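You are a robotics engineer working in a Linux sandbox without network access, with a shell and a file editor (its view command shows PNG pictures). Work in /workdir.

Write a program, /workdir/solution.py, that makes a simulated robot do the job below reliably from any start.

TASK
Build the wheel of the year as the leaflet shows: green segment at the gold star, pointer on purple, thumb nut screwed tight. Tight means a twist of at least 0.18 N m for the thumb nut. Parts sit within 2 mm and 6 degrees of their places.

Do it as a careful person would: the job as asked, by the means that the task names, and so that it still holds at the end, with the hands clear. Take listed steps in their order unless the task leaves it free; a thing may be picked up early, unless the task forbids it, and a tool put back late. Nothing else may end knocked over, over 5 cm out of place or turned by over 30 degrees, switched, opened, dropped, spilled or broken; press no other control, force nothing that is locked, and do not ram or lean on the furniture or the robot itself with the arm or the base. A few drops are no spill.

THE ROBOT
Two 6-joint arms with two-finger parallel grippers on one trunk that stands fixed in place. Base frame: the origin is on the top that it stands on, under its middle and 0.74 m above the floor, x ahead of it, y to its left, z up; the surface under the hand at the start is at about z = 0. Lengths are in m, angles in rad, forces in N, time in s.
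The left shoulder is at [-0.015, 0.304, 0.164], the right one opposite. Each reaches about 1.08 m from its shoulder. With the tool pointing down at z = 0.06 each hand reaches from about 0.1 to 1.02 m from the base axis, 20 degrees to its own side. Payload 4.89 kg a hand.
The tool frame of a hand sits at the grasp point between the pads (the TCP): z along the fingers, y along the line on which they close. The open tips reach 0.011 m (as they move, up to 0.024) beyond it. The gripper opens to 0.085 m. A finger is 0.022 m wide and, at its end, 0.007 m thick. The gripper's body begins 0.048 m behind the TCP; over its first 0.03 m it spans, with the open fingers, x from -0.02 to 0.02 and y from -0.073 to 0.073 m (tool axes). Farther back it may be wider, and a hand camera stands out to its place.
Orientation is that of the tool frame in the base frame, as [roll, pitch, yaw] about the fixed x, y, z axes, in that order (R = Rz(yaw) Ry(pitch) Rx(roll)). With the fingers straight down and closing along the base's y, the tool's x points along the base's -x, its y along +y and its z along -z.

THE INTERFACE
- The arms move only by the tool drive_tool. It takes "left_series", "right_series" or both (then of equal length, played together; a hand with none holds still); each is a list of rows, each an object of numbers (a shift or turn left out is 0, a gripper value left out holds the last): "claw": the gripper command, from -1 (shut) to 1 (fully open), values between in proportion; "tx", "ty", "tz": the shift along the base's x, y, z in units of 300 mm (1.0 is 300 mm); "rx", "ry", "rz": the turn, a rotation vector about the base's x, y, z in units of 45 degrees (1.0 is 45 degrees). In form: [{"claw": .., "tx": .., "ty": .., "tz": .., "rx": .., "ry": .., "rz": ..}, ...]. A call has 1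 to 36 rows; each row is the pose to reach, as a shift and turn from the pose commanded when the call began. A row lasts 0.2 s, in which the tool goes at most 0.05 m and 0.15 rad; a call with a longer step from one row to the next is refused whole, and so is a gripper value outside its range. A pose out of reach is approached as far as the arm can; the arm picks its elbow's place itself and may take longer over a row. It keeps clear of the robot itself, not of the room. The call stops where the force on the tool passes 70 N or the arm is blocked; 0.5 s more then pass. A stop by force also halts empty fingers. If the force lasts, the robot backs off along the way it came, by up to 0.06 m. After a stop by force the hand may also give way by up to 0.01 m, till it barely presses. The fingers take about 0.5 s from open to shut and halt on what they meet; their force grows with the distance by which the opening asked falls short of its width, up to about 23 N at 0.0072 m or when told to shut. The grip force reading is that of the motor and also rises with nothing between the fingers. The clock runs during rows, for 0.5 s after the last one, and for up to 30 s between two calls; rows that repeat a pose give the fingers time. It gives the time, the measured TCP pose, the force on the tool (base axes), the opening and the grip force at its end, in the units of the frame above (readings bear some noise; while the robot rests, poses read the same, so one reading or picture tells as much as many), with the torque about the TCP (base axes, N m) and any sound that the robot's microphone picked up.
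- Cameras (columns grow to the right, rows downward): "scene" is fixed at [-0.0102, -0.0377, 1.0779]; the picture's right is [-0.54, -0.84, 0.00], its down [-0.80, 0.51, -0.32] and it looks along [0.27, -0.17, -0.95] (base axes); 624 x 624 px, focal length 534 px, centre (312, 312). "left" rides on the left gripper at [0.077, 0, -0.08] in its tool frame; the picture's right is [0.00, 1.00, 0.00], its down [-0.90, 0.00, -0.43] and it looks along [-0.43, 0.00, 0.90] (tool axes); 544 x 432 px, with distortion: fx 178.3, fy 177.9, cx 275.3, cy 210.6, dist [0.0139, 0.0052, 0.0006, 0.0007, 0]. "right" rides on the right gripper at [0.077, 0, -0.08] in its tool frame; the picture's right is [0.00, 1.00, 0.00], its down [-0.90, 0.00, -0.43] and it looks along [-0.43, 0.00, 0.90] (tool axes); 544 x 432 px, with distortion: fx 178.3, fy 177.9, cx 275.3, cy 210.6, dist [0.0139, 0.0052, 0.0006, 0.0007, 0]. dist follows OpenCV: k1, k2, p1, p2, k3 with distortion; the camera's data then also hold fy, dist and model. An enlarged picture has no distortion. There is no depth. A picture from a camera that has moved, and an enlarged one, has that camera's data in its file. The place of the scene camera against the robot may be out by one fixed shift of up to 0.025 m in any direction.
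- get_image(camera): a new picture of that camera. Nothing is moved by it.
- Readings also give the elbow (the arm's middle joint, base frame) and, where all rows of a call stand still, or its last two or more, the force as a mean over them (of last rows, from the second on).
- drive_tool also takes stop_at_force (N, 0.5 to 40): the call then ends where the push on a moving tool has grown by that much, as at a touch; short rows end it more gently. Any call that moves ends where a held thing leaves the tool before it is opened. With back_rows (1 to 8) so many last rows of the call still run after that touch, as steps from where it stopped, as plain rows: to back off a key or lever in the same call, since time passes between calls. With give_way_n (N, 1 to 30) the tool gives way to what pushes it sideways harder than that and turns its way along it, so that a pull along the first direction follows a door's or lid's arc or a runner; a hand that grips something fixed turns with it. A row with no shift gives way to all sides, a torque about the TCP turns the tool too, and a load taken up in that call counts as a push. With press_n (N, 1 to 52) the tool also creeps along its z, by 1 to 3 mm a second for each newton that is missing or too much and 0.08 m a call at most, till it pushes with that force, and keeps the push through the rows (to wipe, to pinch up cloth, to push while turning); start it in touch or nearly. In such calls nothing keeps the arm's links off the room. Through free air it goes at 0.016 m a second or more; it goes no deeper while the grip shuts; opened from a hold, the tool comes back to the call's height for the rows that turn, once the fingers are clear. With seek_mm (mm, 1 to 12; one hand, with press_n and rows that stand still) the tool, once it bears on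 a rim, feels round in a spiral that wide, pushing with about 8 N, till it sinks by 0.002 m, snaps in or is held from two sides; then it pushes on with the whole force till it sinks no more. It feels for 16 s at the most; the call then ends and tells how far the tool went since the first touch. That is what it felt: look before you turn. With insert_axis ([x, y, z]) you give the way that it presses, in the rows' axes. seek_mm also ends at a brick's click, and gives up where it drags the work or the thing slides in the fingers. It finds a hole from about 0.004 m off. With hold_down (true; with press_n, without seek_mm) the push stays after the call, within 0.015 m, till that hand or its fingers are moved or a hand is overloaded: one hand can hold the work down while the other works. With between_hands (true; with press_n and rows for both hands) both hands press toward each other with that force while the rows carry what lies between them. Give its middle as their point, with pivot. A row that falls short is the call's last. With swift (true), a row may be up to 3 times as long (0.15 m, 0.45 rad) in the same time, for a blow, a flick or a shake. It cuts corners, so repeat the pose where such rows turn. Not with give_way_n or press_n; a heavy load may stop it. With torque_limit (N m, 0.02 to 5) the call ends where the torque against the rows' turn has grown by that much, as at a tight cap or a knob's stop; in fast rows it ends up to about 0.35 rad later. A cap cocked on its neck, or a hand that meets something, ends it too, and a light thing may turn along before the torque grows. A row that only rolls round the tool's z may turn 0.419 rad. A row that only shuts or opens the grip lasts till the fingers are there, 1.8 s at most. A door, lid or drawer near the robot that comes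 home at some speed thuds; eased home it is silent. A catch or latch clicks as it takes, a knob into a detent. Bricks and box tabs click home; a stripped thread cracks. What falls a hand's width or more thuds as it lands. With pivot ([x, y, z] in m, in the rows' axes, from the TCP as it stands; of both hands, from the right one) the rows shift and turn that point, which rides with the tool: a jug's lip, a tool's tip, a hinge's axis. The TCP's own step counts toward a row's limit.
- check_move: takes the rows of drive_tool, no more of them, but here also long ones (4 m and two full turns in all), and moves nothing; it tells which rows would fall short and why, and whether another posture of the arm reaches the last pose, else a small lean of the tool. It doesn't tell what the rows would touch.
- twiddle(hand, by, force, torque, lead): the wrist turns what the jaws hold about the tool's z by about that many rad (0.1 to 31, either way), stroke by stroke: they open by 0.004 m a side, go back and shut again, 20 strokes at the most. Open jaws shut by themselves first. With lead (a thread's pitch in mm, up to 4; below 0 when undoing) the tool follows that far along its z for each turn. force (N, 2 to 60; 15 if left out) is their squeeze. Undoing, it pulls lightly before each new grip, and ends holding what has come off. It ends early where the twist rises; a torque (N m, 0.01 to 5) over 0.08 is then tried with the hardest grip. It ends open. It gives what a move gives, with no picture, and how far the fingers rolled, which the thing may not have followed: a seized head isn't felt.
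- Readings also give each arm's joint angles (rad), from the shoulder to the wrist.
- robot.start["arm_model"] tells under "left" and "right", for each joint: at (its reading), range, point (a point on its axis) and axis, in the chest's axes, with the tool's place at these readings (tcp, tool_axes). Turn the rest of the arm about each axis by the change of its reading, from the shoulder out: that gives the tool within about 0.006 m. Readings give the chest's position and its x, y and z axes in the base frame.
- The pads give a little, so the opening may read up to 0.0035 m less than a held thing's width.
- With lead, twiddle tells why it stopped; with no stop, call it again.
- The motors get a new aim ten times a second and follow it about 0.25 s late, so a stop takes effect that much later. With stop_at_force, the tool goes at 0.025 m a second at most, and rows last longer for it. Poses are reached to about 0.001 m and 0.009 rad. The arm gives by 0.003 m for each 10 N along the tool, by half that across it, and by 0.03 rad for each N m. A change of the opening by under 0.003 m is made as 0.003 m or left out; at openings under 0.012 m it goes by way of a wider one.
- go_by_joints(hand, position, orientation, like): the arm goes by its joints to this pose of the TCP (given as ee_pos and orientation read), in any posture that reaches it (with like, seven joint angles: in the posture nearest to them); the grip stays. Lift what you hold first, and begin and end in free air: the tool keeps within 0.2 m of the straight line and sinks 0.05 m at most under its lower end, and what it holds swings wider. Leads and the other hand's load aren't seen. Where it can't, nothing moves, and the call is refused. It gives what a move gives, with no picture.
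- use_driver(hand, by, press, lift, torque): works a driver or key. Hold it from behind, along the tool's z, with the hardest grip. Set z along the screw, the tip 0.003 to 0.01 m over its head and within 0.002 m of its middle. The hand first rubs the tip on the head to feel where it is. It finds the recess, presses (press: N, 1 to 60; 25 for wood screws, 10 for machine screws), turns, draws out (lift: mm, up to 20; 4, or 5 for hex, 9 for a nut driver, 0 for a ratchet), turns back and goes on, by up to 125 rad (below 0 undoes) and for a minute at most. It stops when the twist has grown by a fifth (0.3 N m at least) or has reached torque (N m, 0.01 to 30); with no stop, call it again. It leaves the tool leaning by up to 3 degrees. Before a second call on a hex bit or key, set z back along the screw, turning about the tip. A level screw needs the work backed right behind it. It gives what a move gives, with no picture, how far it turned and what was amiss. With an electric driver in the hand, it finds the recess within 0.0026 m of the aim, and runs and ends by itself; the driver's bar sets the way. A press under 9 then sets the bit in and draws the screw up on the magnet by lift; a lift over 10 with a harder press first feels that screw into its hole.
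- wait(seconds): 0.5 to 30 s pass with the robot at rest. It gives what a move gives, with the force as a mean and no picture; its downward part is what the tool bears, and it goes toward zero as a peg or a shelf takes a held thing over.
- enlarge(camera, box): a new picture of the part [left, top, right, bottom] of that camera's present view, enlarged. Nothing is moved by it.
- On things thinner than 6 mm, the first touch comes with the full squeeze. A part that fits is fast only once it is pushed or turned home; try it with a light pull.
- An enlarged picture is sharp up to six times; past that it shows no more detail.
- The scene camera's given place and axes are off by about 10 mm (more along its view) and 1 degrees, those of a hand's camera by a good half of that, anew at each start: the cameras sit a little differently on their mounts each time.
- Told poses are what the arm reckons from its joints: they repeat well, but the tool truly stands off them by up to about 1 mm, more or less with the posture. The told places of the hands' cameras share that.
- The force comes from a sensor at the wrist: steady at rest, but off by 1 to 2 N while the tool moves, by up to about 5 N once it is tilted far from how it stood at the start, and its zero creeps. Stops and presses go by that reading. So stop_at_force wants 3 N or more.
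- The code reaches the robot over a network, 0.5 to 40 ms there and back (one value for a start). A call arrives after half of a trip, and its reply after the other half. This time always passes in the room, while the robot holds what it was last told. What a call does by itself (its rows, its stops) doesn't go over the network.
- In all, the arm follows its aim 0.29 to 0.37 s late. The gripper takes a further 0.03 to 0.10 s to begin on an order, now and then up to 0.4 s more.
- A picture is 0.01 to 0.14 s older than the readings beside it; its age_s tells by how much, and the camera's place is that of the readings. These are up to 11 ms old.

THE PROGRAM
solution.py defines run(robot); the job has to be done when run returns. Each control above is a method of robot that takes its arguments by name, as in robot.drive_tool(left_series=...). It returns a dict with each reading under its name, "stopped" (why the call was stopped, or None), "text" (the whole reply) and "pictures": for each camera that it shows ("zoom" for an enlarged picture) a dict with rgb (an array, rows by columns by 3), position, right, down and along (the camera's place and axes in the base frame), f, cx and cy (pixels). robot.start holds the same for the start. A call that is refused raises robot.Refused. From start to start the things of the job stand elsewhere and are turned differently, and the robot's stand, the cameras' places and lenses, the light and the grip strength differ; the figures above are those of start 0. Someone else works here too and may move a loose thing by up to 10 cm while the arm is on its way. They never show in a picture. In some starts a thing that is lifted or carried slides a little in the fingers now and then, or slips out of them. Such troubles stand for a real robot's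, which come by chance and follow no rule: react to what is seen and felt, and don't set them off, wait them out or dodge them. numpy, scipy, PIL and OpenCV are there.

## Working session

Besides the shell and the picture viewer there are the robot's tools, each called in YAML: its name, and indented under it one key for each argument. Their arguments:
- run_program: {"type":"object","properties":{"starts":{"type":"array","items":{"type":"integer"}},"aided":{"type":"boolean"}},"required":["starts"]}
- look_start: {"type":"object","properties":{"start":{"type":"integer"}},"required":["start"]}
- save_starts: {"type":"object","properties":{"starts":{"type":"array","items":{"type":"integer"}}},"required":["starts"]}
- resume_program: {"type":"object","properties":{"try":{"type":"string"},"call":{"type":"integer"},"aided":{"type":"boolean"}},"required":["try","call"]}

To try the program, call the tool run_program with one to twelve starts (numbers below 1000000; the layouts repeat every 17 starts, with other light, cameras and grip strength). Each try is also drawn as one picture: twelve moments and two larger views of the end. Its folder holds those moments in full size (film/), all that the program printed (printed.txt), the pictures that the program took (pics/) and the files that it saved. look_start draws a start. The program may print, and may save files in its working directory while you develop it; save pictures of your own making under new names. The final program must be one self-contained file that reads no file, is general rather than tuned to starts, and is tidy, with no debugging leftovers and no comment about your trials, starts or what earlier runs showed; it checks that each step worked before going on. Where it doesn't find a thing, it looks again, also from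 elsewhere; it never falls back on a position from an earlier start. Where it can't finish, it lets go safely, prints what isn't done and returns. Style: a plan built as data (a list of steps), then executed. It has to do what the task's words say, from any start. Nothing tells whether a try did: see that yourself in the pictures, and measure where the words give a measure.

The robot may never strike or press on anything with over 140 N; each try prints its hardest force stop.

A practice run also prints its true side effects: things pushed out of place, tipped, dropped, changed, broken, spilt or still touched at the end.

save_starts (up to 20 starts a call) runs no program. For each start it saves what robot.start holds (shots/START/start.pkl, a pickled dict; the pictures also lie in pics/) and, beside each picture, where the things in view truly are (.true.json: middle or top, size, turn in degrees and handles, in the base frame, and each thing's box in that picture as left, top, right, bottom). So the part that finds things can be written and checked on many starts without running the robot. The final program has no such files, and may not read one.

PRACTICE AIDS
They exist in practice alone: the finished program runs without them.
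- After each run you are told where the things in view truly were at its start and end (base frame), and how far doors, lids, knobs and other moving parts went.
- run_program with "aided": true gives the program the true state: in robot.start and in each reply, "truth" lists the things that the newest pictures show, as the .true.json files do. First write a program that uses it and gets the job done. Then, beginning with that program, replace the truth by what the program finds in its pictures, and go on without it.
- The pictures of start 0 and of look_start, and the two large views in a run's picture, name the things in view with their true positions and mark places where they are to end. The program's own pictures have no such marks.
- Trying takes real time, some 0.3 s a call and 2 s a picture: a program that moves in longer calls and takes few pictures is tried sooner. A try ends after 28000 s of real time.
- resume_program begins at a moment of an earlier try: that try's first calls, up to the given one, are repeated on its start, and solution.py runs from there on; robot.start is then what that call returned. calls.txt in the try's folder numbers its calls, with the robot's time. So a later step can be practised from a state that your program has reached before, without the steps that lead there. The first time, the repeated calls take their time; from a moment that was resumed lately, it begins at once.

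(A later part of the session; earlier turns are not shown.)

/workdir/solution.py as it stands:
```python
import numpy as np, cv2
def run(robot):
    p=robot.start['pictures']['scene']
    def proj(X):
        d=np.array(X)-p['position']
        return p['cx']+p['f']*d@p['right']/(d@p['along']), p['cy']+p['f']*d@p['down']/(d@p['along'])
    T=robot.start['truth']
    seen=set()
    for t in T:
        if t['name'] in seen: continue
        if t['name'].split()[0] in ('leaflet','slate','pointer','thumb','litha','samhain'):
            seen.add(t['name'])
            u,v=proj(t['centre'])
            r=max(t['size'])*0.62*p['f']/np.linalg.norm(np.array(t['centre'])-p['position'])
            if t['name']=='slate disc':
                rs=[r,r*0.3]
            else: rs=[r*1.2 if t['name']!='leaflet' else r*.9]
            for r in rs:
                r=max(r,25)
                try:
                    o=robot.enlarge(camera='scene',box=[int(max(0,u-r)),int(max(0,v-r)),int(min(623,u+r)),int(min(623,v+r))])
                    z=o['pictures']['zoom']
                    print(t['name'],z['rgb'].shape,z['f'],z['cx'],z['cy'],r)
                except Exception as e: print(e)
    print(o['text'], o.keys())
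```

View /workdir/view/leaf1.png

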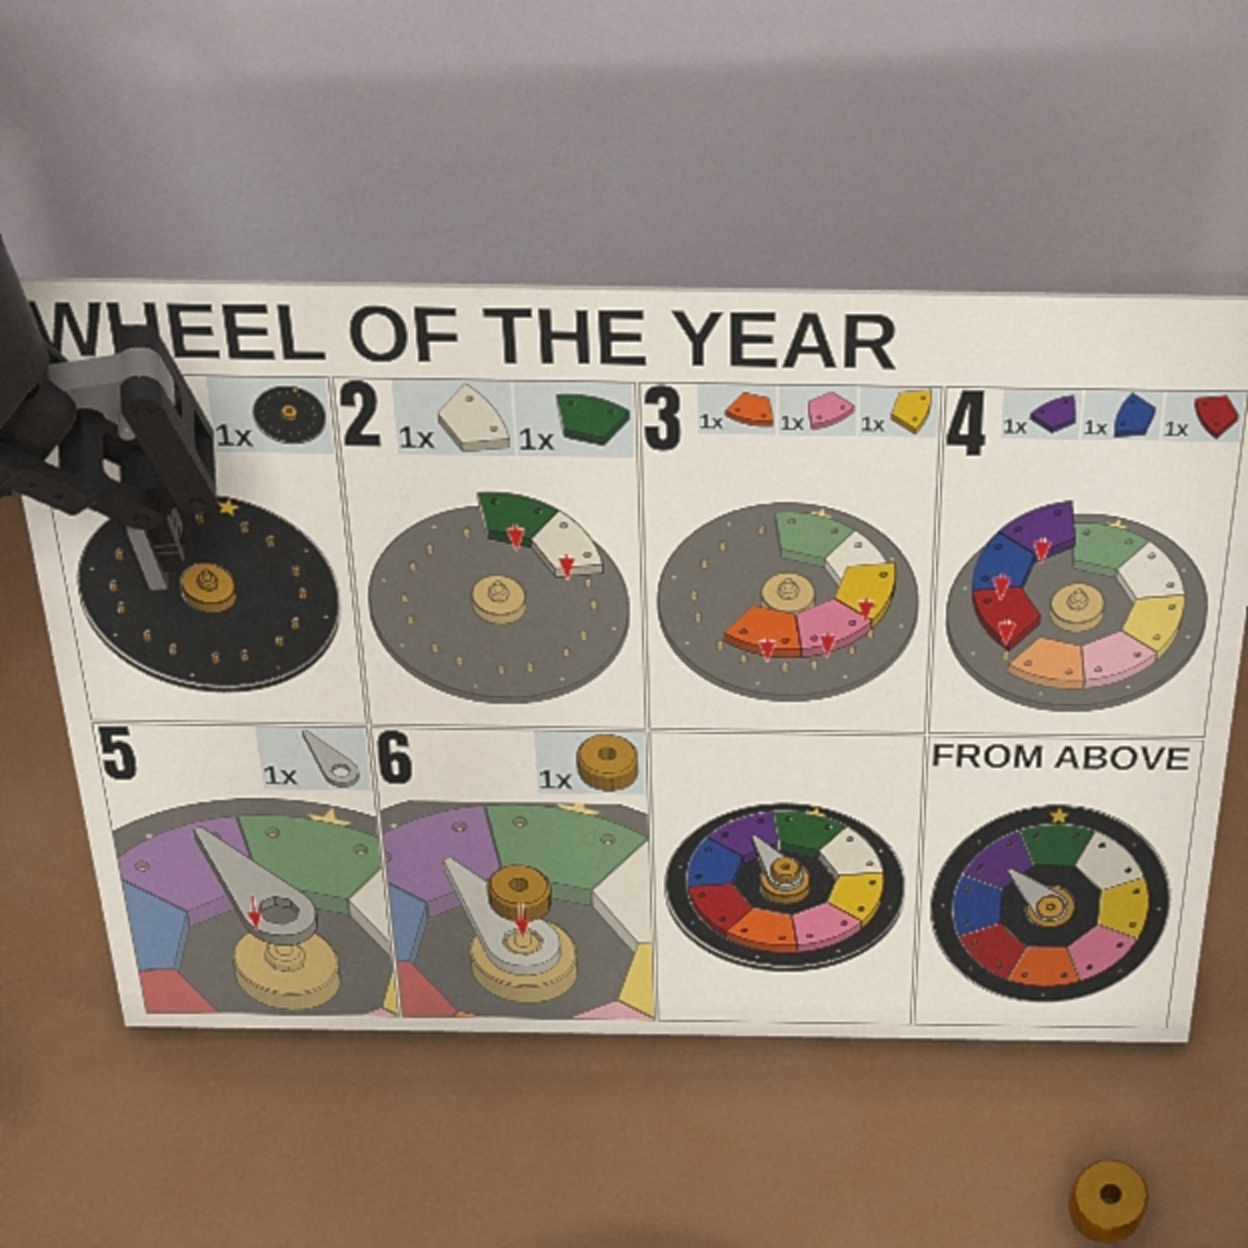

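View /workdir/view/z9.png

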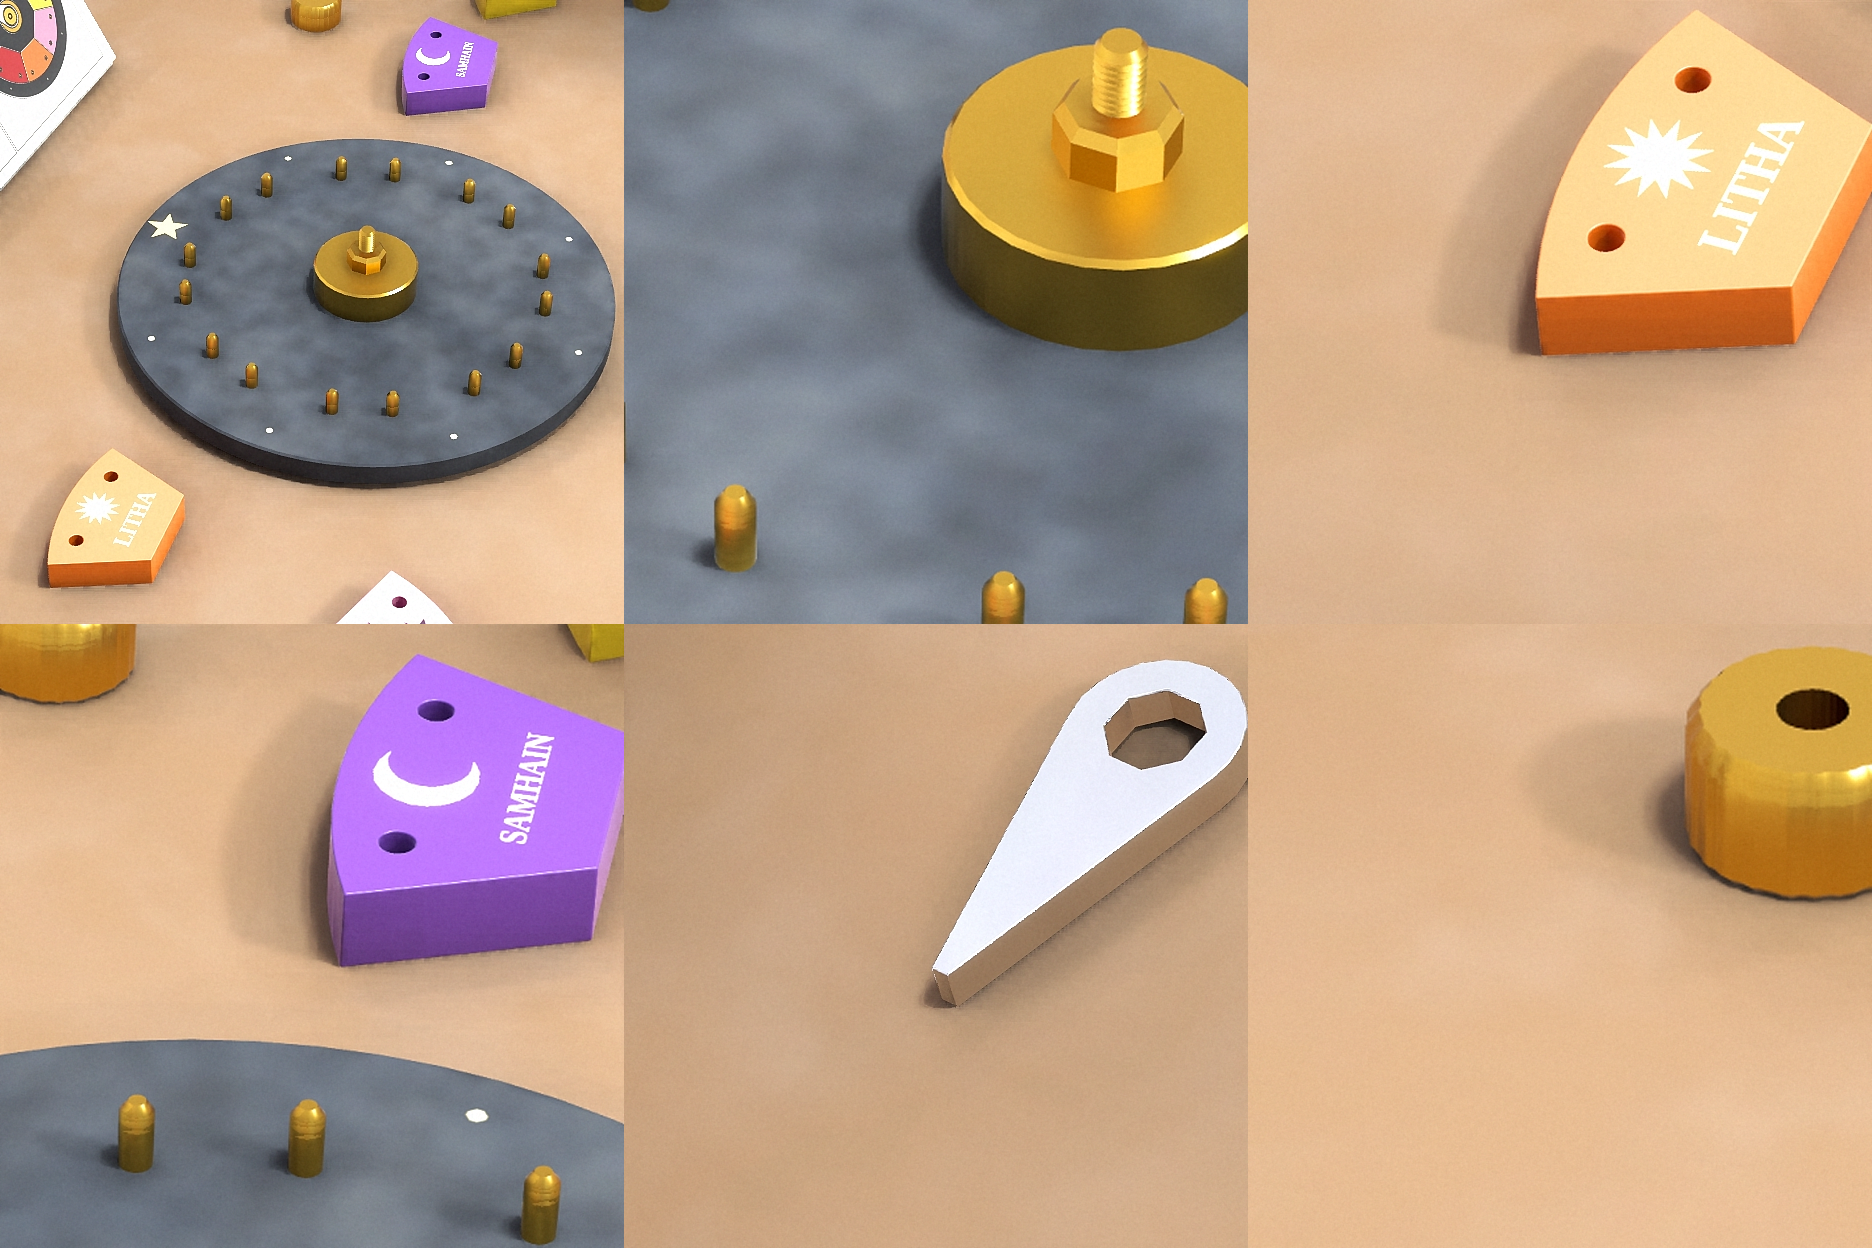

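View /workdir/view/z4.png

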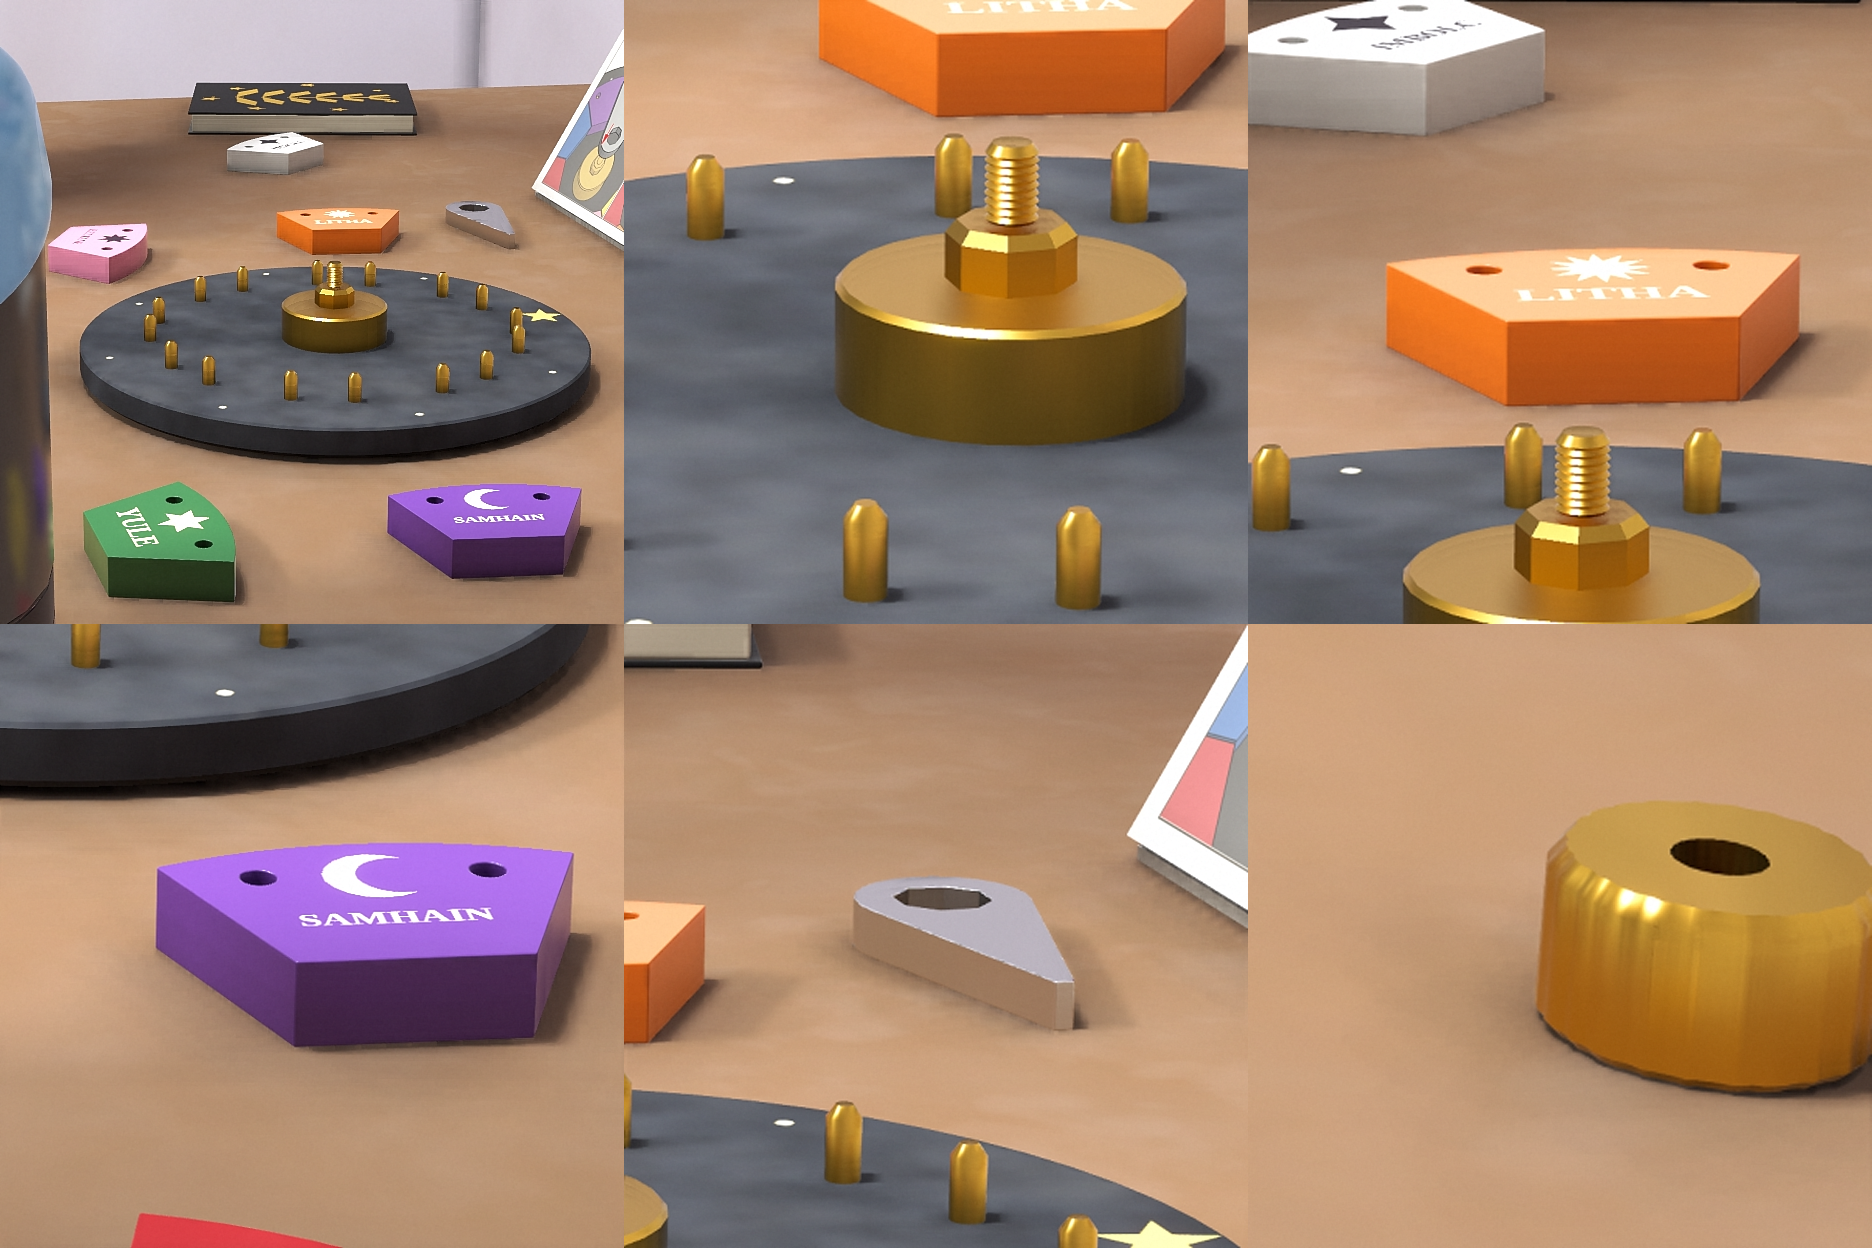

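```bash
cd /workdir; cat > xlib.py <<'E'
import numpy as np, cv2, pickle, time
from scipy.spatial.transform import Rotation as Rot
DOWN=np.diag([-1.,1,-1])
def Rz(a): return Rot.from_rotvec([0,0,a]).as_matrix()
class H:
    def __init__(s,robot):
        s.r=robot; s.o=dict(robot.start); s.log=[]
    def pose(s,h): return np.array(s.o[h+'_ee_pos']),Rot.from_euler('xyz',s.o[h+'_orientation']).as_matrix()
    def rows(s,h,p,R,claw=None,step=0.04,ang=0.13,hold=0):
        p0,R0=s.pose(h); d=np.array(p)-p0; w=Rot.from_matrix(R@R0.T).as_rotvec()
        n=max(1,int(np.ceil(max(np.linalg.norm(d)/step,np.linalg.norm(w)/ang))))
        rows=[]
        for i in list(range(1,n+1))+[n]*hold:
            a=d*i/n/0.3; b=w*i/n/(np.pi/4)
            r=dict(tx=a[0],ty=a[1],tz=a[2],rx=b[0],ry=b[1],rz=b[2])
            if claw is not None: r['claw']=claw
            rows.append({k:float(v) for k,v in r.items()})
        return rows
    def go(s,h,p,R,claw=None,step=0.04,ang=0.13,hold=1,**kw):
        t=time.time()
        o=s.r.drive_tool(**{h+'_series':s.rows(h,p,R,claw,step,ang,hold)},**kw)
        s.o.update(o); s.last=o; s.dt=time.time()-t
        if o['stopped']: print('stopped',o['stopped'])
        return o
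    def shot(s,h,tag,box=None):
        o=s.r.get_image(camera=h) if box is None else s.r.enlarge(camera=h,box=box)
        z=dict(o['pictures'][h if box is None else 'zoom'])
        z['tag']=tag; z['hand']=h; z['tool']=s.pose(h) if h!='scene' else None; z['box']=box
        s.log.append(z); return z
    def save(s,n): pickle.dump(s.log,open(n,'wb'))
def proj(p,X):
    d=np.array(X)-p['position']
    return p['cx']+p['f']*(d@p['right'])/(d@p['along']), p['cy']+p['f']*(d@p['down'])/(d@p['along'])
def truth(o,name):
    for t in o['truth']:
        if t['name'].startswith(name): return t
E
cat xlib.py > solution.py; cat >> solution.py <<'E'
def run(robot):
    s=H(robot)
    T=robot.start
    D=np.array(truth(T,'slate')['centre']); D[2]=0.015
    p,R=s.pose('left'); o=s.go('left',p+[0,0,0.06],R)
    print(o['text'],o.keys(),s.dt)
    o=s.go('left',[0.42,0.45,0.36],DOWN); print(o['left_ee_pos'],o['left_orientation'],s.dt,o['t'])
    p,R=s.pose('right'); s.go('right',p+[0,0,0.06],R)
    s.go('right',[0.40,-0.35,0.33],DOWN)
    t=time.time();z=s.shot('right','wide');print('img',time.time()-t)
    def zoom(h,X,r,tag):
        z=s.shot(h,tag+'_full')
        u,v=proj(z,X); rr=r*z['f']/((np.array(X)-z['position'])@z['along'])
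        b=[int(max(0,u-rr)),int(max(0,v-rr)),int(min(544,u+rr)),int(min(432,v+rr))]
        t=time.time();z=s.shot(h,tag,b); print(tag,b,z['rgb'].shape,z['f'],z['cx'],z['cy'],time.time()-t)
    for yaw,h,tilt in [(0,0.2,0),(0.8,0.17,0),(1.6,0.2,0),(2.4,0.14,0),(0,0.14,0),(-1.0,0.17,0),(0,0.2,-0.44)]:
        R=Rz(yaw)@Rot.from_rotvec([0,-tilt,0]).as_matrix()@DOWN
        p=D+[0,0,h]-R@np.array([0.06,0,0])*[1,1,0] if tilt==0 else D+[0.07,0,h-0.03]
        s.go('right',p,R); o=s.go('right',p,R); print(np.round(s.pose('right')[0]-p,4),np.round(Rot.from_matrix(s.pose('right')[1]@R.T).as_rotvec(),4),o['right_joint angles'],o['right_wrist_force'])
        zoom('right',D,0.14,f'disc{yaw}')
    s.save('ex1.pkl')
    for h,P in [('right',[0.203,-0.441,0.023]),('left',[0.129,0.217,0.023]),('right',[0.084,-0.174,0.023]),('right',[0.129,0.217,0.023]),('right',[0.0,0.0,0.1]),('right',[-0.15,0.0,0.4])]:
        rows=s.rows(h,np.array(P)+[0,0,0.15],DOWN,step=9,ang=9)+s.rows(h,P,DOWN,step=9,ang=9)
        t=time.time();o=robot.check_move(**{h+'_series':rows}); print(h,P,o['text'],time.time()-t)
    print(o)
E
```

```text
(no output)
```

run_program:
  starts: [0]
  aided: true

```text
start 0: the program ran to its end; ended at 34 s after 39 calls; force stops 0; side effects: none; picture: runs/005_start0/film.png
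truly, at the start (base frame, m): slate disc middle [0.279, -0.092, 0.027], turned -94.0 degrees; yule segment middle [0.084, -0.174, 0.008], turned -53.0 degrees; imbolc segment middle [0.246, 0.211, 0.008], turned -122.0 degrees; ostara segment middle [0.348, -0.44, 0.008], turned -168.0 degrees; beltane segment middle [0.123, 0.101, 0.008], turned -79.0 degrees; litha segment middle [0.335, 0.099, 0.008], turned -87.0 degrees; lammas segment middle [0.203, -0.441, 0.008], turned -1.0 degrees; mabon segment middle [0.129, 0.217, 0.008], turned 12.0 degrees; samhain segment middle [0.243, -0.291, 0.008], turned -75.0 degrees; pointer middle [0.432, 0.107, 0.005], turned -132.0 degrees; thumb nut middle [0.387, -0.317, 0.009], turned -50.0 degrees; leaflet middle [0.619, -0.031, 0.133], turned -82.0 degrees; glitter jar middle [0.46, -0.65, 0.026], turned -90.0 degrees; pigment bottle middle [0.4, -0.72, 0.061], turned -90.0 degrees; pigment bottle middle [0.32, -0.7, 0.061], turned -98.0 degrees
truly, at the end (base frame, m): slate disc middle [0.279, -0.092, 0.027], turned -94.0 degrees; yule segment middle [0.084, -0.174, 0.008], turned -53.0 degrees; imbolc segment middle [0.246, 0.211, 0.008], turned -122.0 degrees; ostara segment middle [0.348, -0.44, 0.008], turned -168.0 degrees; beltane segment middle [0.123, 0.101, 0.008], turned -79.0 degrees; litha segment middle [0.335, 0.099, 0.008], turned -87.0 degrees; lammas segment middle [0.203, -0.441, 0.008], turned -1.0 degrees; mabon segment middle [0.129, 0.217, 0.008], turned 12.0 degrees; samhain segment middle [0.243, -0.291, 0.008], turned -75.0 degrees; pointer middle [0.432, 0.107, 0.005], turned -132.0 degrees; thumb nut middle [0.387, -0.317, 0.009], turned -50.0 degrees; leaflet middle [0.619, -0.031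, 0.133], turned -82.0 degrees; journal middle [0.34, 0.491, 0.009], turned -101.0 degrees
 pose from here; it does with the tool turned by [0.0, -0.262, 0.0] rad about the base axes) 0.5009763240814209
{'stopped': None, 'text': "right hand would fall short: row 1, 2 (row 1: the arm would meet the robot's body; short by 0.171 m and 0.122 rad; no clear posture reaches the last pose from here; it does with the tool turned by [0.0, -0.262, 0.0] rad about the base axes)", 'right hand would fall short': "row 1, 2 (row 1: the arm would meet the robot's body; short by 0.171 m and 0.122 rad; no clear posture reaches the last pose from here; it does with the tool turned by [0.0, -0.262, 0.0] rad about the base axes)", 'truth': [{'name': 'slate disc', 'centre': [0.279, -0.092, 0.027], 'size': [0.25, 0.25, 0.054], 'yaw': -94.0, 'tilt': 0, 'foot_top_z': [0.0, 0.054]}, {'name': 'yule segment', 'centre': [0.084, -0.174, 0.008], 'size': [0.077, 0.05, 0.016], 'yaw': -53.0, 'tilt': 0, 'foot_top_z': [0.0, 0.016]}, {'name': 'imbolc segment', 'centre': [0.246, 0.211, 0.008], 'size': [0.077, 0.05, 0.016], 'yaw': -122.0, 'tilt': 0, 'foot_top_z': [0.0, 0.016]}, {'name': 'ostara segment', 'centre': [0.348, -0.44, 0.008], 'size': [0.077, 0.05, 0.016], 'yaw': -168.0, 'tilt': 0, 'foot_top_z': [0.0, 0.016]}, {'name': 'beltane segment', 'centre': [0.123, 0.101, 0.008], 'size': [0.077, 0.05, 0.016], 'yaw': -79.0, 'tilt': 0, 'foot_top_z': [0.0, 0.016]}, {'name': 'litha segment', 'centre': [0.335, 0.099, 0.008], 'size': [0.077, 0.05, 0.016], 'yaw': -87.0, 'tilt': 0, 'foot_top_z': [0.0, 0.016]}, {'name': 'lammas segment', 'centre': [0.203, -0.441, 0.008], 'size': [0.077, 0.05, 0.016], 'yaw': -1.0, 'tilt': 0, 'foot_top_z': [0.0, 0.016]}, {'name': 'mabon segment', 'centre': [0.129, 0.217, 0.008], 'size':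 [0.077, 0.05, 0.016], 'yaw': 12.0, 'tilt': 0, 'foot_top_z': [0.0, 0.016]}, {'name': 'samhain segment', 'centre': [0.243, -0.291, 0.008], 'size': [0.077, 0.05, 0.016], 'yaw': -75.0, 'tilt': 0, 'foot_top_z': [0.0, 0.016]}, {'name': 'pointer', 'centre': [0.432, 0.107, 0.005], 'size': [0.035, 0.083, 0.01], 'yaw': -132.0, 'tilt': 0, 'foot_top_z': [0.0, 0.01]}, {'name': 'thumb nut', 'centre': [0.387, -0.317, 0.009], 'size': [0.03, 0.029, 0.017], 'yaw': -50.0, 'tilt': 0, 'foot_top_z': [0.0, 0.017]}, {'name': 'leaflet', 'centre': [0.619, -0.031, 0.133], 'size': [0.42, 0.193, 0.265], 'yaw': -82.0, 'tilt': 0, 'foot_top_z': [0.0, 0.265]}, {'name': 'journal', 'centre': [0.34, 0.491, 0.009], 'size': [0.131, 0.18, 0.018], 'yaw': -101.0, 'tilt': 0, 'foot_top_z': [0.0, 0.018]}], 'pictures': {}}
```

```bash
cd /workdir; head -c 5500 runs/005_start0/printed.txt; ls runs/005_start0 runs/005_start0/pics | head -30; ls
```

```text
t: 1.2
left_ee_pos: [0.475, -0.0056, 0.3602]
left_orientation: [-3.141, 0.001, 3.141]
left_wrist_force: [-0.1, 0.6, -0.4]
left_torque: [-0.08, -0.02, -0.01]
left_width: 0.0851
left_grasp_force: 0.0
left_joint angles: [0.571, 0.208, 0.0, 1.307, 1.515, 1.571, 0.571]
left_elbow: [0.1301, 0.3671, 0.5802]
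right_ee_pos: [0.5385, -0.5963, 0.3044]
right_orientation: [-3.141, 0.0, 3.141]
right_wrist_force: [-0.1, 0.3, -0.1]
right_torque: [-0.04, -0.01, 0.0]
right_width: 0.0851
right_grasp_force: 0.1
right_joint angles: [-0.62, 0.005, 0.0, 1.674, 1.679, 1.571, -0.62]
right_elbow: [0.0658, -0.416, 0.5888]
left joints allow a turn about the tool's z of: [3.491, -2.443]
chest position: [-0.0, -0.0, 0.1638]
chest axes: [[1.0, 0.0, 0.0], [0.0, 1.0, 0.0], [0.0, 0.0, 1.0]] dict_keys(['stopped', 'text', 't', 'left_ee_pos', 'left_orientation', 'left_wrist_force', 'left_torque', 'left_width', 'left_grasp_force', 'left_joint angles', 'left_elbow', 'right_ee_pos', 'right_orientation', 'right_wrist_force', 'right_torque', 'right_width', 'right_grasp_force', 'right_joint angles', 'right_elbow', "left joints allow a turn about the tool's z of", 'chest position', 'chest axes', 'truth', 'pictures']) 1.2082428932189941
[0.4199, 0.4503, 0.3593] [-3.14, 0.0, 3.141] 3.3273303508758545 4.4
img 1.1399495601654053
[ 0.0004 -0.0001 -0.0002] [-0.0006  0.     -0.0006] [0.548, -0.145, 0.0, 2.047, 1.902, 1.571, 0.548] [-0.4, -0.6, 0.0]
disc0 [179, 41, 371, 233] (435, 544, 3) 408.4 272.8 383.7 0.7178006172180176
[ 0.0004 -0.      0.0005] [ 0.0011  0.004  -0.0004] [0.656, -0.056, 0.0, 2.049, 1.99, 1.567, -0.143] [0.1, 0.2, 0.3]
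disc0.8 [168, 32, 381, 246] (435, 544, 3) 366.7 273.7 362.1 0.6721398830413818
[ 0.0006 -0.0001 -0.0001] [ 0.0041 -0.0025 -0.0054] [0.752, -0.112, 0.0, 2.019, 1.913, 1.569, -0.843] [-0.2, -0.1, -0.3]
disc1.6 [180, 41, 372, 233] (435, 544, 3) 408.4 270.6 383.7 0.6422994136810303
[ 0.0002 -0.     -0.0004] [ 0.0013 -0.0039  0.0016] [0.792, -0.14, 0.0, 2.213, 2.077, 1.573, -1.607] [-0.3, 0.7, -0.2]
disc2.4 [155, 21, 397, 263] (435, 544, 3) 324.8 270.9 339.5 0.6391963958740234
[-0.0003  0.     -0.0003] [-0.0016 -0.      0.0056] [0.55, -0.077, 0.0, 2.155, 2.077, 1.573, 0.545] [-0.4, 0.1, 0.2]
disc0 [154, 20, 396, 262] (435, 544, 3) 324.9 272.8 341.3 0.6129322052001953
[-0.0002  0.0002  0.0001] [-0.0047  0.0036 -0.0016] [0.471, -0.269, 0.0, 2.222, 1.95, 1.574, 1.473] [0.5, 0.1, -0.4]
disc-1.0 [168, 32, 382, 246] (435, 544, 3) 366.7 272.8 362.1 0.6874804496765137
[-0.0005 -0.0001  0.0006] [-0.006   0.      0.0012] [0.433, 0.087, 0.0, 1.857, 1.539, 1.396, 0.398] [0.2, -0.3, 0.1]
disc0 [185, 96, 366, 277] (435, 544, 3) 429.6 271.7 275.3 0.6685886383056641
right [0.203, -0.441, 0.023] right hand would fall short: row 1, 2 (row 1: the arm would meet the robot's body; short by 0.068 m and 0.07 rad; no clear posture reaches the last pose from here; it does with the tool turned by [0.0, 0.524, 0.0] rad about the base axes) 0.3457374572753906
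left [0.129, 0.217, 0.023] left hand would fall short: row 2 (row 2: the arm would meet the robot's body; short by 0.039 m and 0.0 rad; no clear posture reaches the last pose from here; it does with the tool turned by [0.0, 0.262, 0.0] rad about the base axes) 0.2510683536529541
right [0.084, -0.174, 0.023] right hand would fall short: row 2 (row 2: the arm would meet the robot's body; short by 0.009 m and 0.0 rad; no clear posture reaches the last pose from here; it does with the tool turned by [-0.262, 0.0, 0.0] rad about the base axes) 0.2167205810546875
right [0.129, 0.217, 0.023] right hand would fall short: row 1, 2 (row 1: the arm would meet the other arm; short by 0.079 m and 0.087 rad; no clear posture reaches the last pose from here) 0.35799479484558105
right [0.0, 0.0, 0.1] right hand would fall short: row 1, 2 (row 1: the arm would meet the robot's body; short by 0.053 m and 0.052 rad; no clear posture reaches the last pose from here; it does with the tool turned by [-0.367, 0.367, 0.0] rad about the base axes) 0.3733799457550049
right [-0.15, 0.0, 0.4] right hand would fall short: row 1, 2 (row 1: the arm would meet the robot's body; short by 0.171 m and 0.122 rad; no clear posture reaches the last pose from here; it does with the tool turned by [0.0, -0.262, 0.0] rad about the base axes) 0.5009763240814209
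{'stopped': None, 'text': "right hand would fall short: row 1, 2 (row 1: the arm would meet the robot's body; short by 0.171 m and 0.122 rad; no clear posture reaches the last pose from here; it does with the tool turned by [0.0, -0.262, 0.0] rad about the base axes)", 'right hand would fall short': "row 1, 2 (row 1: the arm would meet the robot's body; short by 0.171 m and 0.122 rad; no clear posture reaches the last pose from here; it does with the tool turned by [0.0, -0.262, 0.0] rad about the base axes)", 'truth': [{'name': 'slate disc', 'centre': [0.279, -0.092, 0.027], 'size': [0.25, 0.25, 0.054], 'yaw': -94.0, 'tilt': 0, 'foot_top_z': [0.0, 0.054]}, {'name': 'yule segment', 'centre': [0.084, -0.174, 0.008], 'size': [0.077, 0.05, 0.016], 'yaw': -53.0, 'tilt': 0, 'foot_top_z': [0.0, 0.016]}, {'name': 'imbolc segment', 'centre': [0.246, 0.211, 0.008], 'size': [0.077, 0.05, 0.016], 'yaw': -122.0, 'tilt': 0, 'foot_top_z': [0.0, 0.016]}, {'name': 'ostara segment', 'centre': [0.348, -0.44, 0.008], 'size': [0.077, 0.05, 0.016], 'yaw': -168.0, 'tilt': 0, 'foot_top_z': [0.0, 0.016]}, {'name': 'beltane segment', 'centre': [0.123, 0.101, 0.008], 'size': [0.077, 0.05, 0.016], 'yawruns/005_start0:
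calls.txt
ex1.pkl
film
film.png
pics
printed.txt
solution.py

runs/005_start0/pics:
000_left.json
000_left.png
000_right.json
000_right.png
000_scene.json
000_scene.png
006_right.json
006_right.png
010_right.json
010_right.png
011_zoom.json
011_zoom.png
014_right.json
014_right.png
015_zoom.json
015_zoom.png
019_right.json
019_right.png
020_zoom.json
020_zoom.png
pics
runs
shots
solution.py
start0
tab.py
view
xlib.py
```

View /workdir/runs/005_start0/film.png

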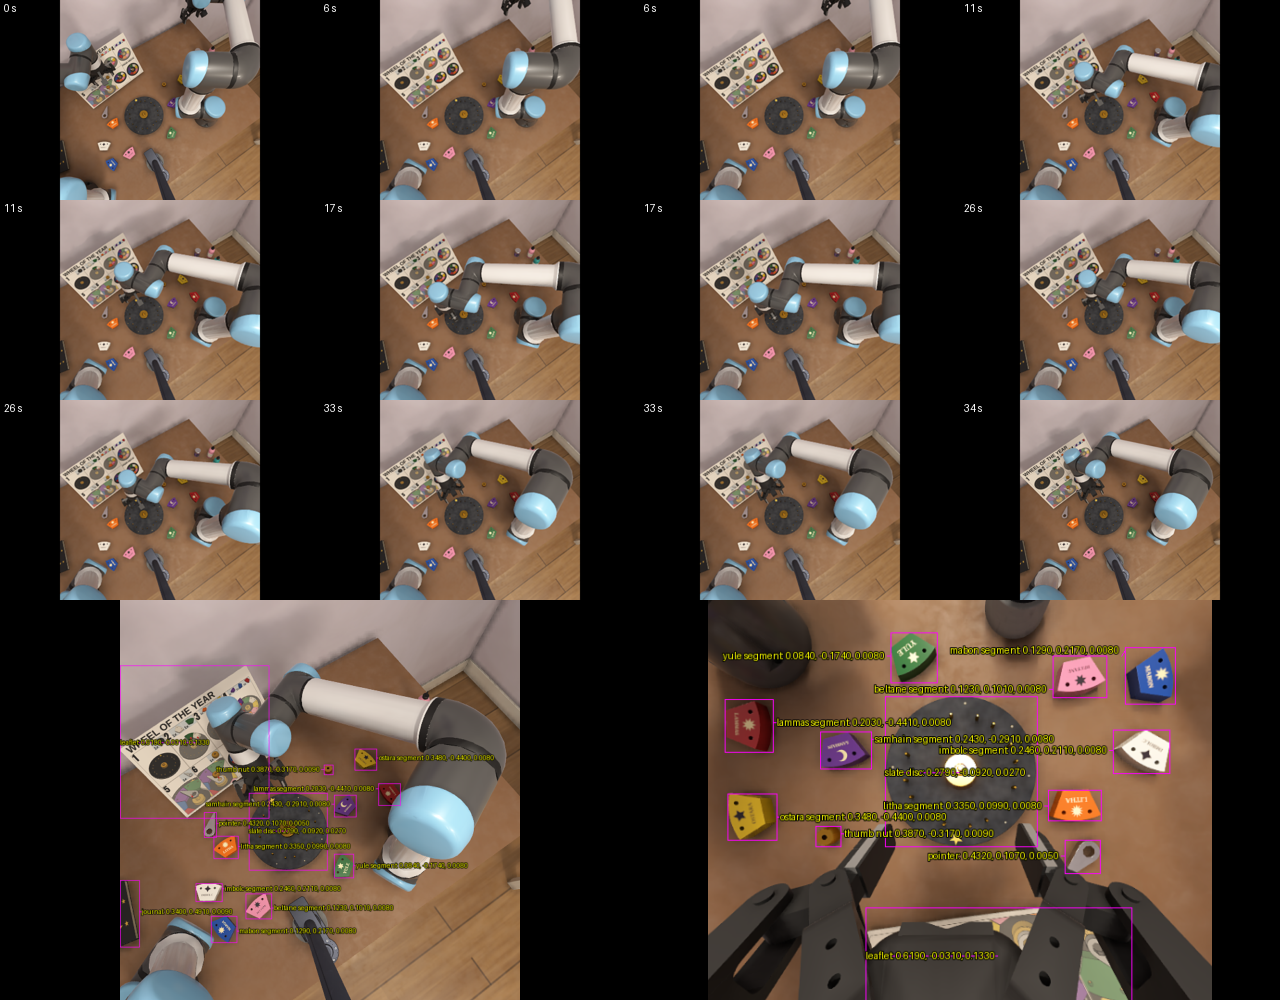

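```bash
cd /workdir; python3 -c "
import cv2,pickle,numpy as np
L=pickle.load(open('runs/005_start0/ex1.pkl','rb'))
a=[z['rgb'] for z in L if z['box'] is not None]
print([ (z['tag'],z['rgb'].shape) for z in L][:4], L[2].keys())
cv2.imwrite('view/a.png',np.vstack([np.hstack(a[:3]),np.hstack(a[3:6])])[:,:,::-1])
"
```

```text
[('wide', (432, 544, 3)), ('disc0_full', (432, 544, 3)), ('disc0', (435, 544, 3)), ('disc0.8_full', (432, 544, 3))] dict_keys(['position', 'right', 'down', 'along', 'f', 'cx', 'cy', 'age_s', 'rgb', 'tag', 'hand', 'tool', 'box'])
```

View /workdir/view/a.png

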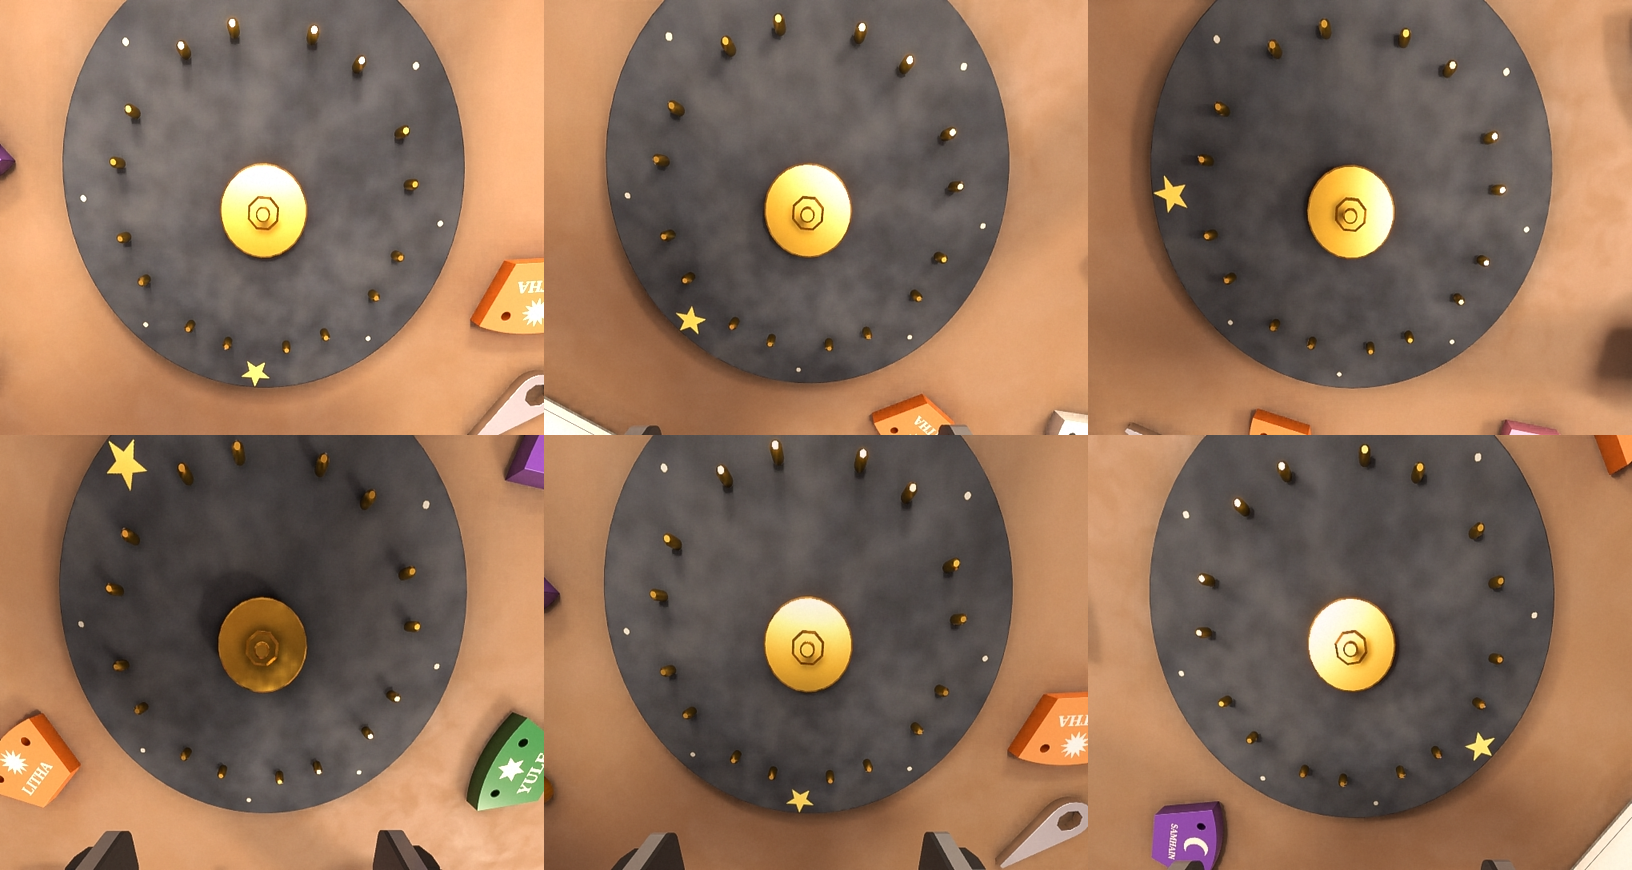

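```bash
cd /workdir; cat > cal1.py <<'E'
import cv2,pickle,numpy as np
from scipy.spatial.transform import Rotation as Rot
from scipy.optimize import least_squares
np.set_printoptions(precision=4,suppress=True,linewidth=150)
L=pickle.load(open('runs/005_start0/ex1.pkl','rb'))
for z in L[::2]:
    p,R=z['tool']; Rc=np.c_[z['right'],z['down'],z['along']]
    print(R.T@(z['position']-p), Rot.from_matrix(R.T@Rc).as_rotvec())
for s in range(0,17,3):
    d=pickle.load(open(f'shots/{s}/start.pkl','rb'))
    for h in ('left','right'):
        z=d['pictures'][h]; p=np.array(d[h+'_ee_pos']);R=Rot.from_euler('xyz',d[h+'_orientation']).as_matrix(); Rc=np.c_[z['right'],z['down'],z['along']]
        print(s,h,R.T@(z['position']-p), Rot.from_matrix(R.T@Rc).as_rotvec(),z['f'],z['fy'],z['cx'],z['cy'],z['dist'])
Z=[z for z in L if z['box'] is not None]
def cam(z,d):
    Rc=np.c_[z['right'],z['down'],z['along']]
    return Rc@Rot.from_rotvec(d[3:6]).as_matrix(), z['position']+Rc@d[:3]
def pr(z,d,X):
    R,C=cam(z,d); q=(X-C)@R
    return q[:,:2]/q[:,2:]*z['f']+[z['cx'],z['cy']]
def dots(x,y,zz,yaw,r):
    a=yaw+np.arange(1,8)*np.pi/4
    return np.c_[x+r*np.cos(a),y+r*np.sin(a),np.full(7,zz)]
obs=[]
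for z in Z:
    g=z['rgb'].astype(float).min(2)
    uv=pr(z,np.zeros(6),dots(.279,-.092,.015,np.radians(-4),.115))
    o=[]
    for k,(u,v) in enumerate(uv):
        if not(15<u<530 and 15<v<420): continue
        th=cv2.morphologyEx(g,cv2.MORPH_TOPHAT,np.ones((15,15),np.uint8))
        u0,v0=int(u),int(v); w=th[v0-15:v0+16,u0-15:u0+16]
        j,i=np.unravel_index(cv2.GaussianBlur(w,(0,0),1.5).argmax(),w.shape); u0+=i-15; v0+=j-15
        w=th[v0-6:v0+7,u0-6:u0+7]; w=np.clip(w-0.35*w.max(),0,0.4*w.max())
        yy,xx=np.mgrid[-6:7,-6:7]
        o.append((k,u0+(w*xx).sum()/w.sum(),v0+(w*yy).sum()/w.sum()))
    obs.append(np.array(o))
def res(x):
    X=dots(*x[6:11]); r=[]
    for z,o in zip(Z,obs): r.append((pr(z,x[:6],X[o[:,0].astype(int)])-o[:,1:]-0.5).ravel())
    return np.concatenate(r)
s=least_squares(res,[0]*6+[.279,-.092,.015,np.radians(-4),.115],loss='soft_l1',x_scale=0.001)
print(s.x*1000,np.std(res(s.x))); print(np.round(res(s.x),1))
pickle.dump(s.x,open('cal1.pkl','wb'))
E
python3 cal1.py
```

```text
[ 0.0766  0.0005 -0.0805] [-0.3493 -0.3496  1.5415]
[ 0.0764  0.0005 -0.0803] [-0.3488 -0.3491  1.5419]
[ 0.0762  0.     -0.0802] [-0.3486 -0.3488  1.5429]
[ 0.0765 -0.0009 -0.0804] [-0.3482 -0.349   1.5413]
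[ 0.0771 -0.0008 -0.0803] [-0.3487 -0.3495  1.5431]
[ 0.0763  0.0005 -0.0805] [-0.3479 -0.3492  1.5425]
[ 0.0771  0.0008 -0.0804] [-0.3504 -0.3488  1.5432]
[ 0.0764  0.0002 -0.0806] [-0.3487 -0.3485  1.5434]
0 left [ 0.0774 -0.0003 -0.0807] [-0.3492 -0.3489  1.5421] 178.3 177.9 275.3 210.6 [0.0139 0.0052 0.0006 0.0007 0.    ]
0 right [ 0.0762  0.0003 -0.0805] [-0.3495 -0.3487  1.5414] 178.3 177.9 275.3 210.6 [0.0139 0.0052 0.0006 0.0007 0.    ]
3 left [ 0.0772  0.     -0.0806] [-0.349  -0.3502  1.5416] 178.3 177.9 275.3 210.6 [0.0139 0.0052 0.0006 0.0007 0.    ]
3 right [ 0.0766  0.     -0.0803] [-0.3501 -0.3492  1.5412] 178.3 177.9 275.3 210.6 [0.0139 0.0052 0.0006 0.0007 0.    ]
6 left [ 0.0764 -0.0001 -0.0808] [-0.3483 -0.3495  1.5406] 178.3 177.9 275.3 210.6 [0.0139 0.0052 0.0006 0.0007 0.    ]
6 right [ 0.0777 -0.0002 -0.0799] [-0.3496 -0.3488  1.5397] 178.3 177.9 275.3 210.6 [0.0139 0.0052 0.0006 0.0007 0.    ]
9 left [ 0.076  -0.0002 -0.081 ] [-0.3502 -0.3487  1.5431] 178.3 177.9 275.3 210.6 [0.0139 0.0052 0.0006 0.0007 0.    ]
9 right [ 0.0776  0.0004 -0.0806] [-0.3484 -0.3492  1.5425] 178.3 177.9 275.3 210.6 [0.0139 0.0052 0.0006 0.0007 0.    ]
12 left [ 0.077   0.0007 -0.0812] [-0.3502 -0.3488  1.5438] 178.3 177.9 275.3 210.6 [0.0139 0.0052 0.0006 0.0007 0.    ]
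12 right [ 0.0762 -0.0007 -0.0804] [-0.3507 -0.3489  1.5434] 178.3 177.9 275.3 210.6 [0.0139 0.0052 0.0006 0.0007 0.    ]
15 left [ 0.0772 -0.0002 -0.0804] [-0.3489 -0.3473  1.5419] 178.3 177.9 275.3 210.6 [0.0139 0.0052 0.0006 0.0007 0.    ]
15 right [ 0.0761 -0.0001 -0.0805] [-0.3486 -0.3459  1.5405] 178.3 177.9 275.3 210.6 [0.0139 0.0052 0.0006 0.0007 0.    ]
[  5.3645   2.9755   0.1412  -1.7526   0.869    3.7351 279.0236 -91.2943  16.5426 -68.3585 112.7186] 0.21153486149915932
[ 0.1  0.2 -0.3  0.1 -0.  -0.1 -0.2  0.1  0.3  0.2  0.   0.3 -0.2  0.2 -0.4  0.2 -0.   0.  -0.3  0.6  0.1  0.4 -0.2  0.3  0.3 -0.   0.2 -0.2  0.4
 -0.1  0.1 -0.   0.6 -0.3  0.3 -0.4 -0.3 -0.1 -0.1 -0.1  0.   0.1 -0.1 -0.1  0.2 -0.2 -0.1  0.   0.2 -0.  -0.2  0.2  0.3 -0.2  0.  -0.2  0.4  0.1
  0.1  0.1 -0.2 -0.2 -0.3  0.1  0.1 -0.2 -0.3 -0.1 -0.1 -0.3 -0.3 -0.1  0.2 -0.  -0.2  0.   0.  -0.1  0.2  0.1 -0.2 -0.2  0.2  0.1 -0.1  0.1]
```

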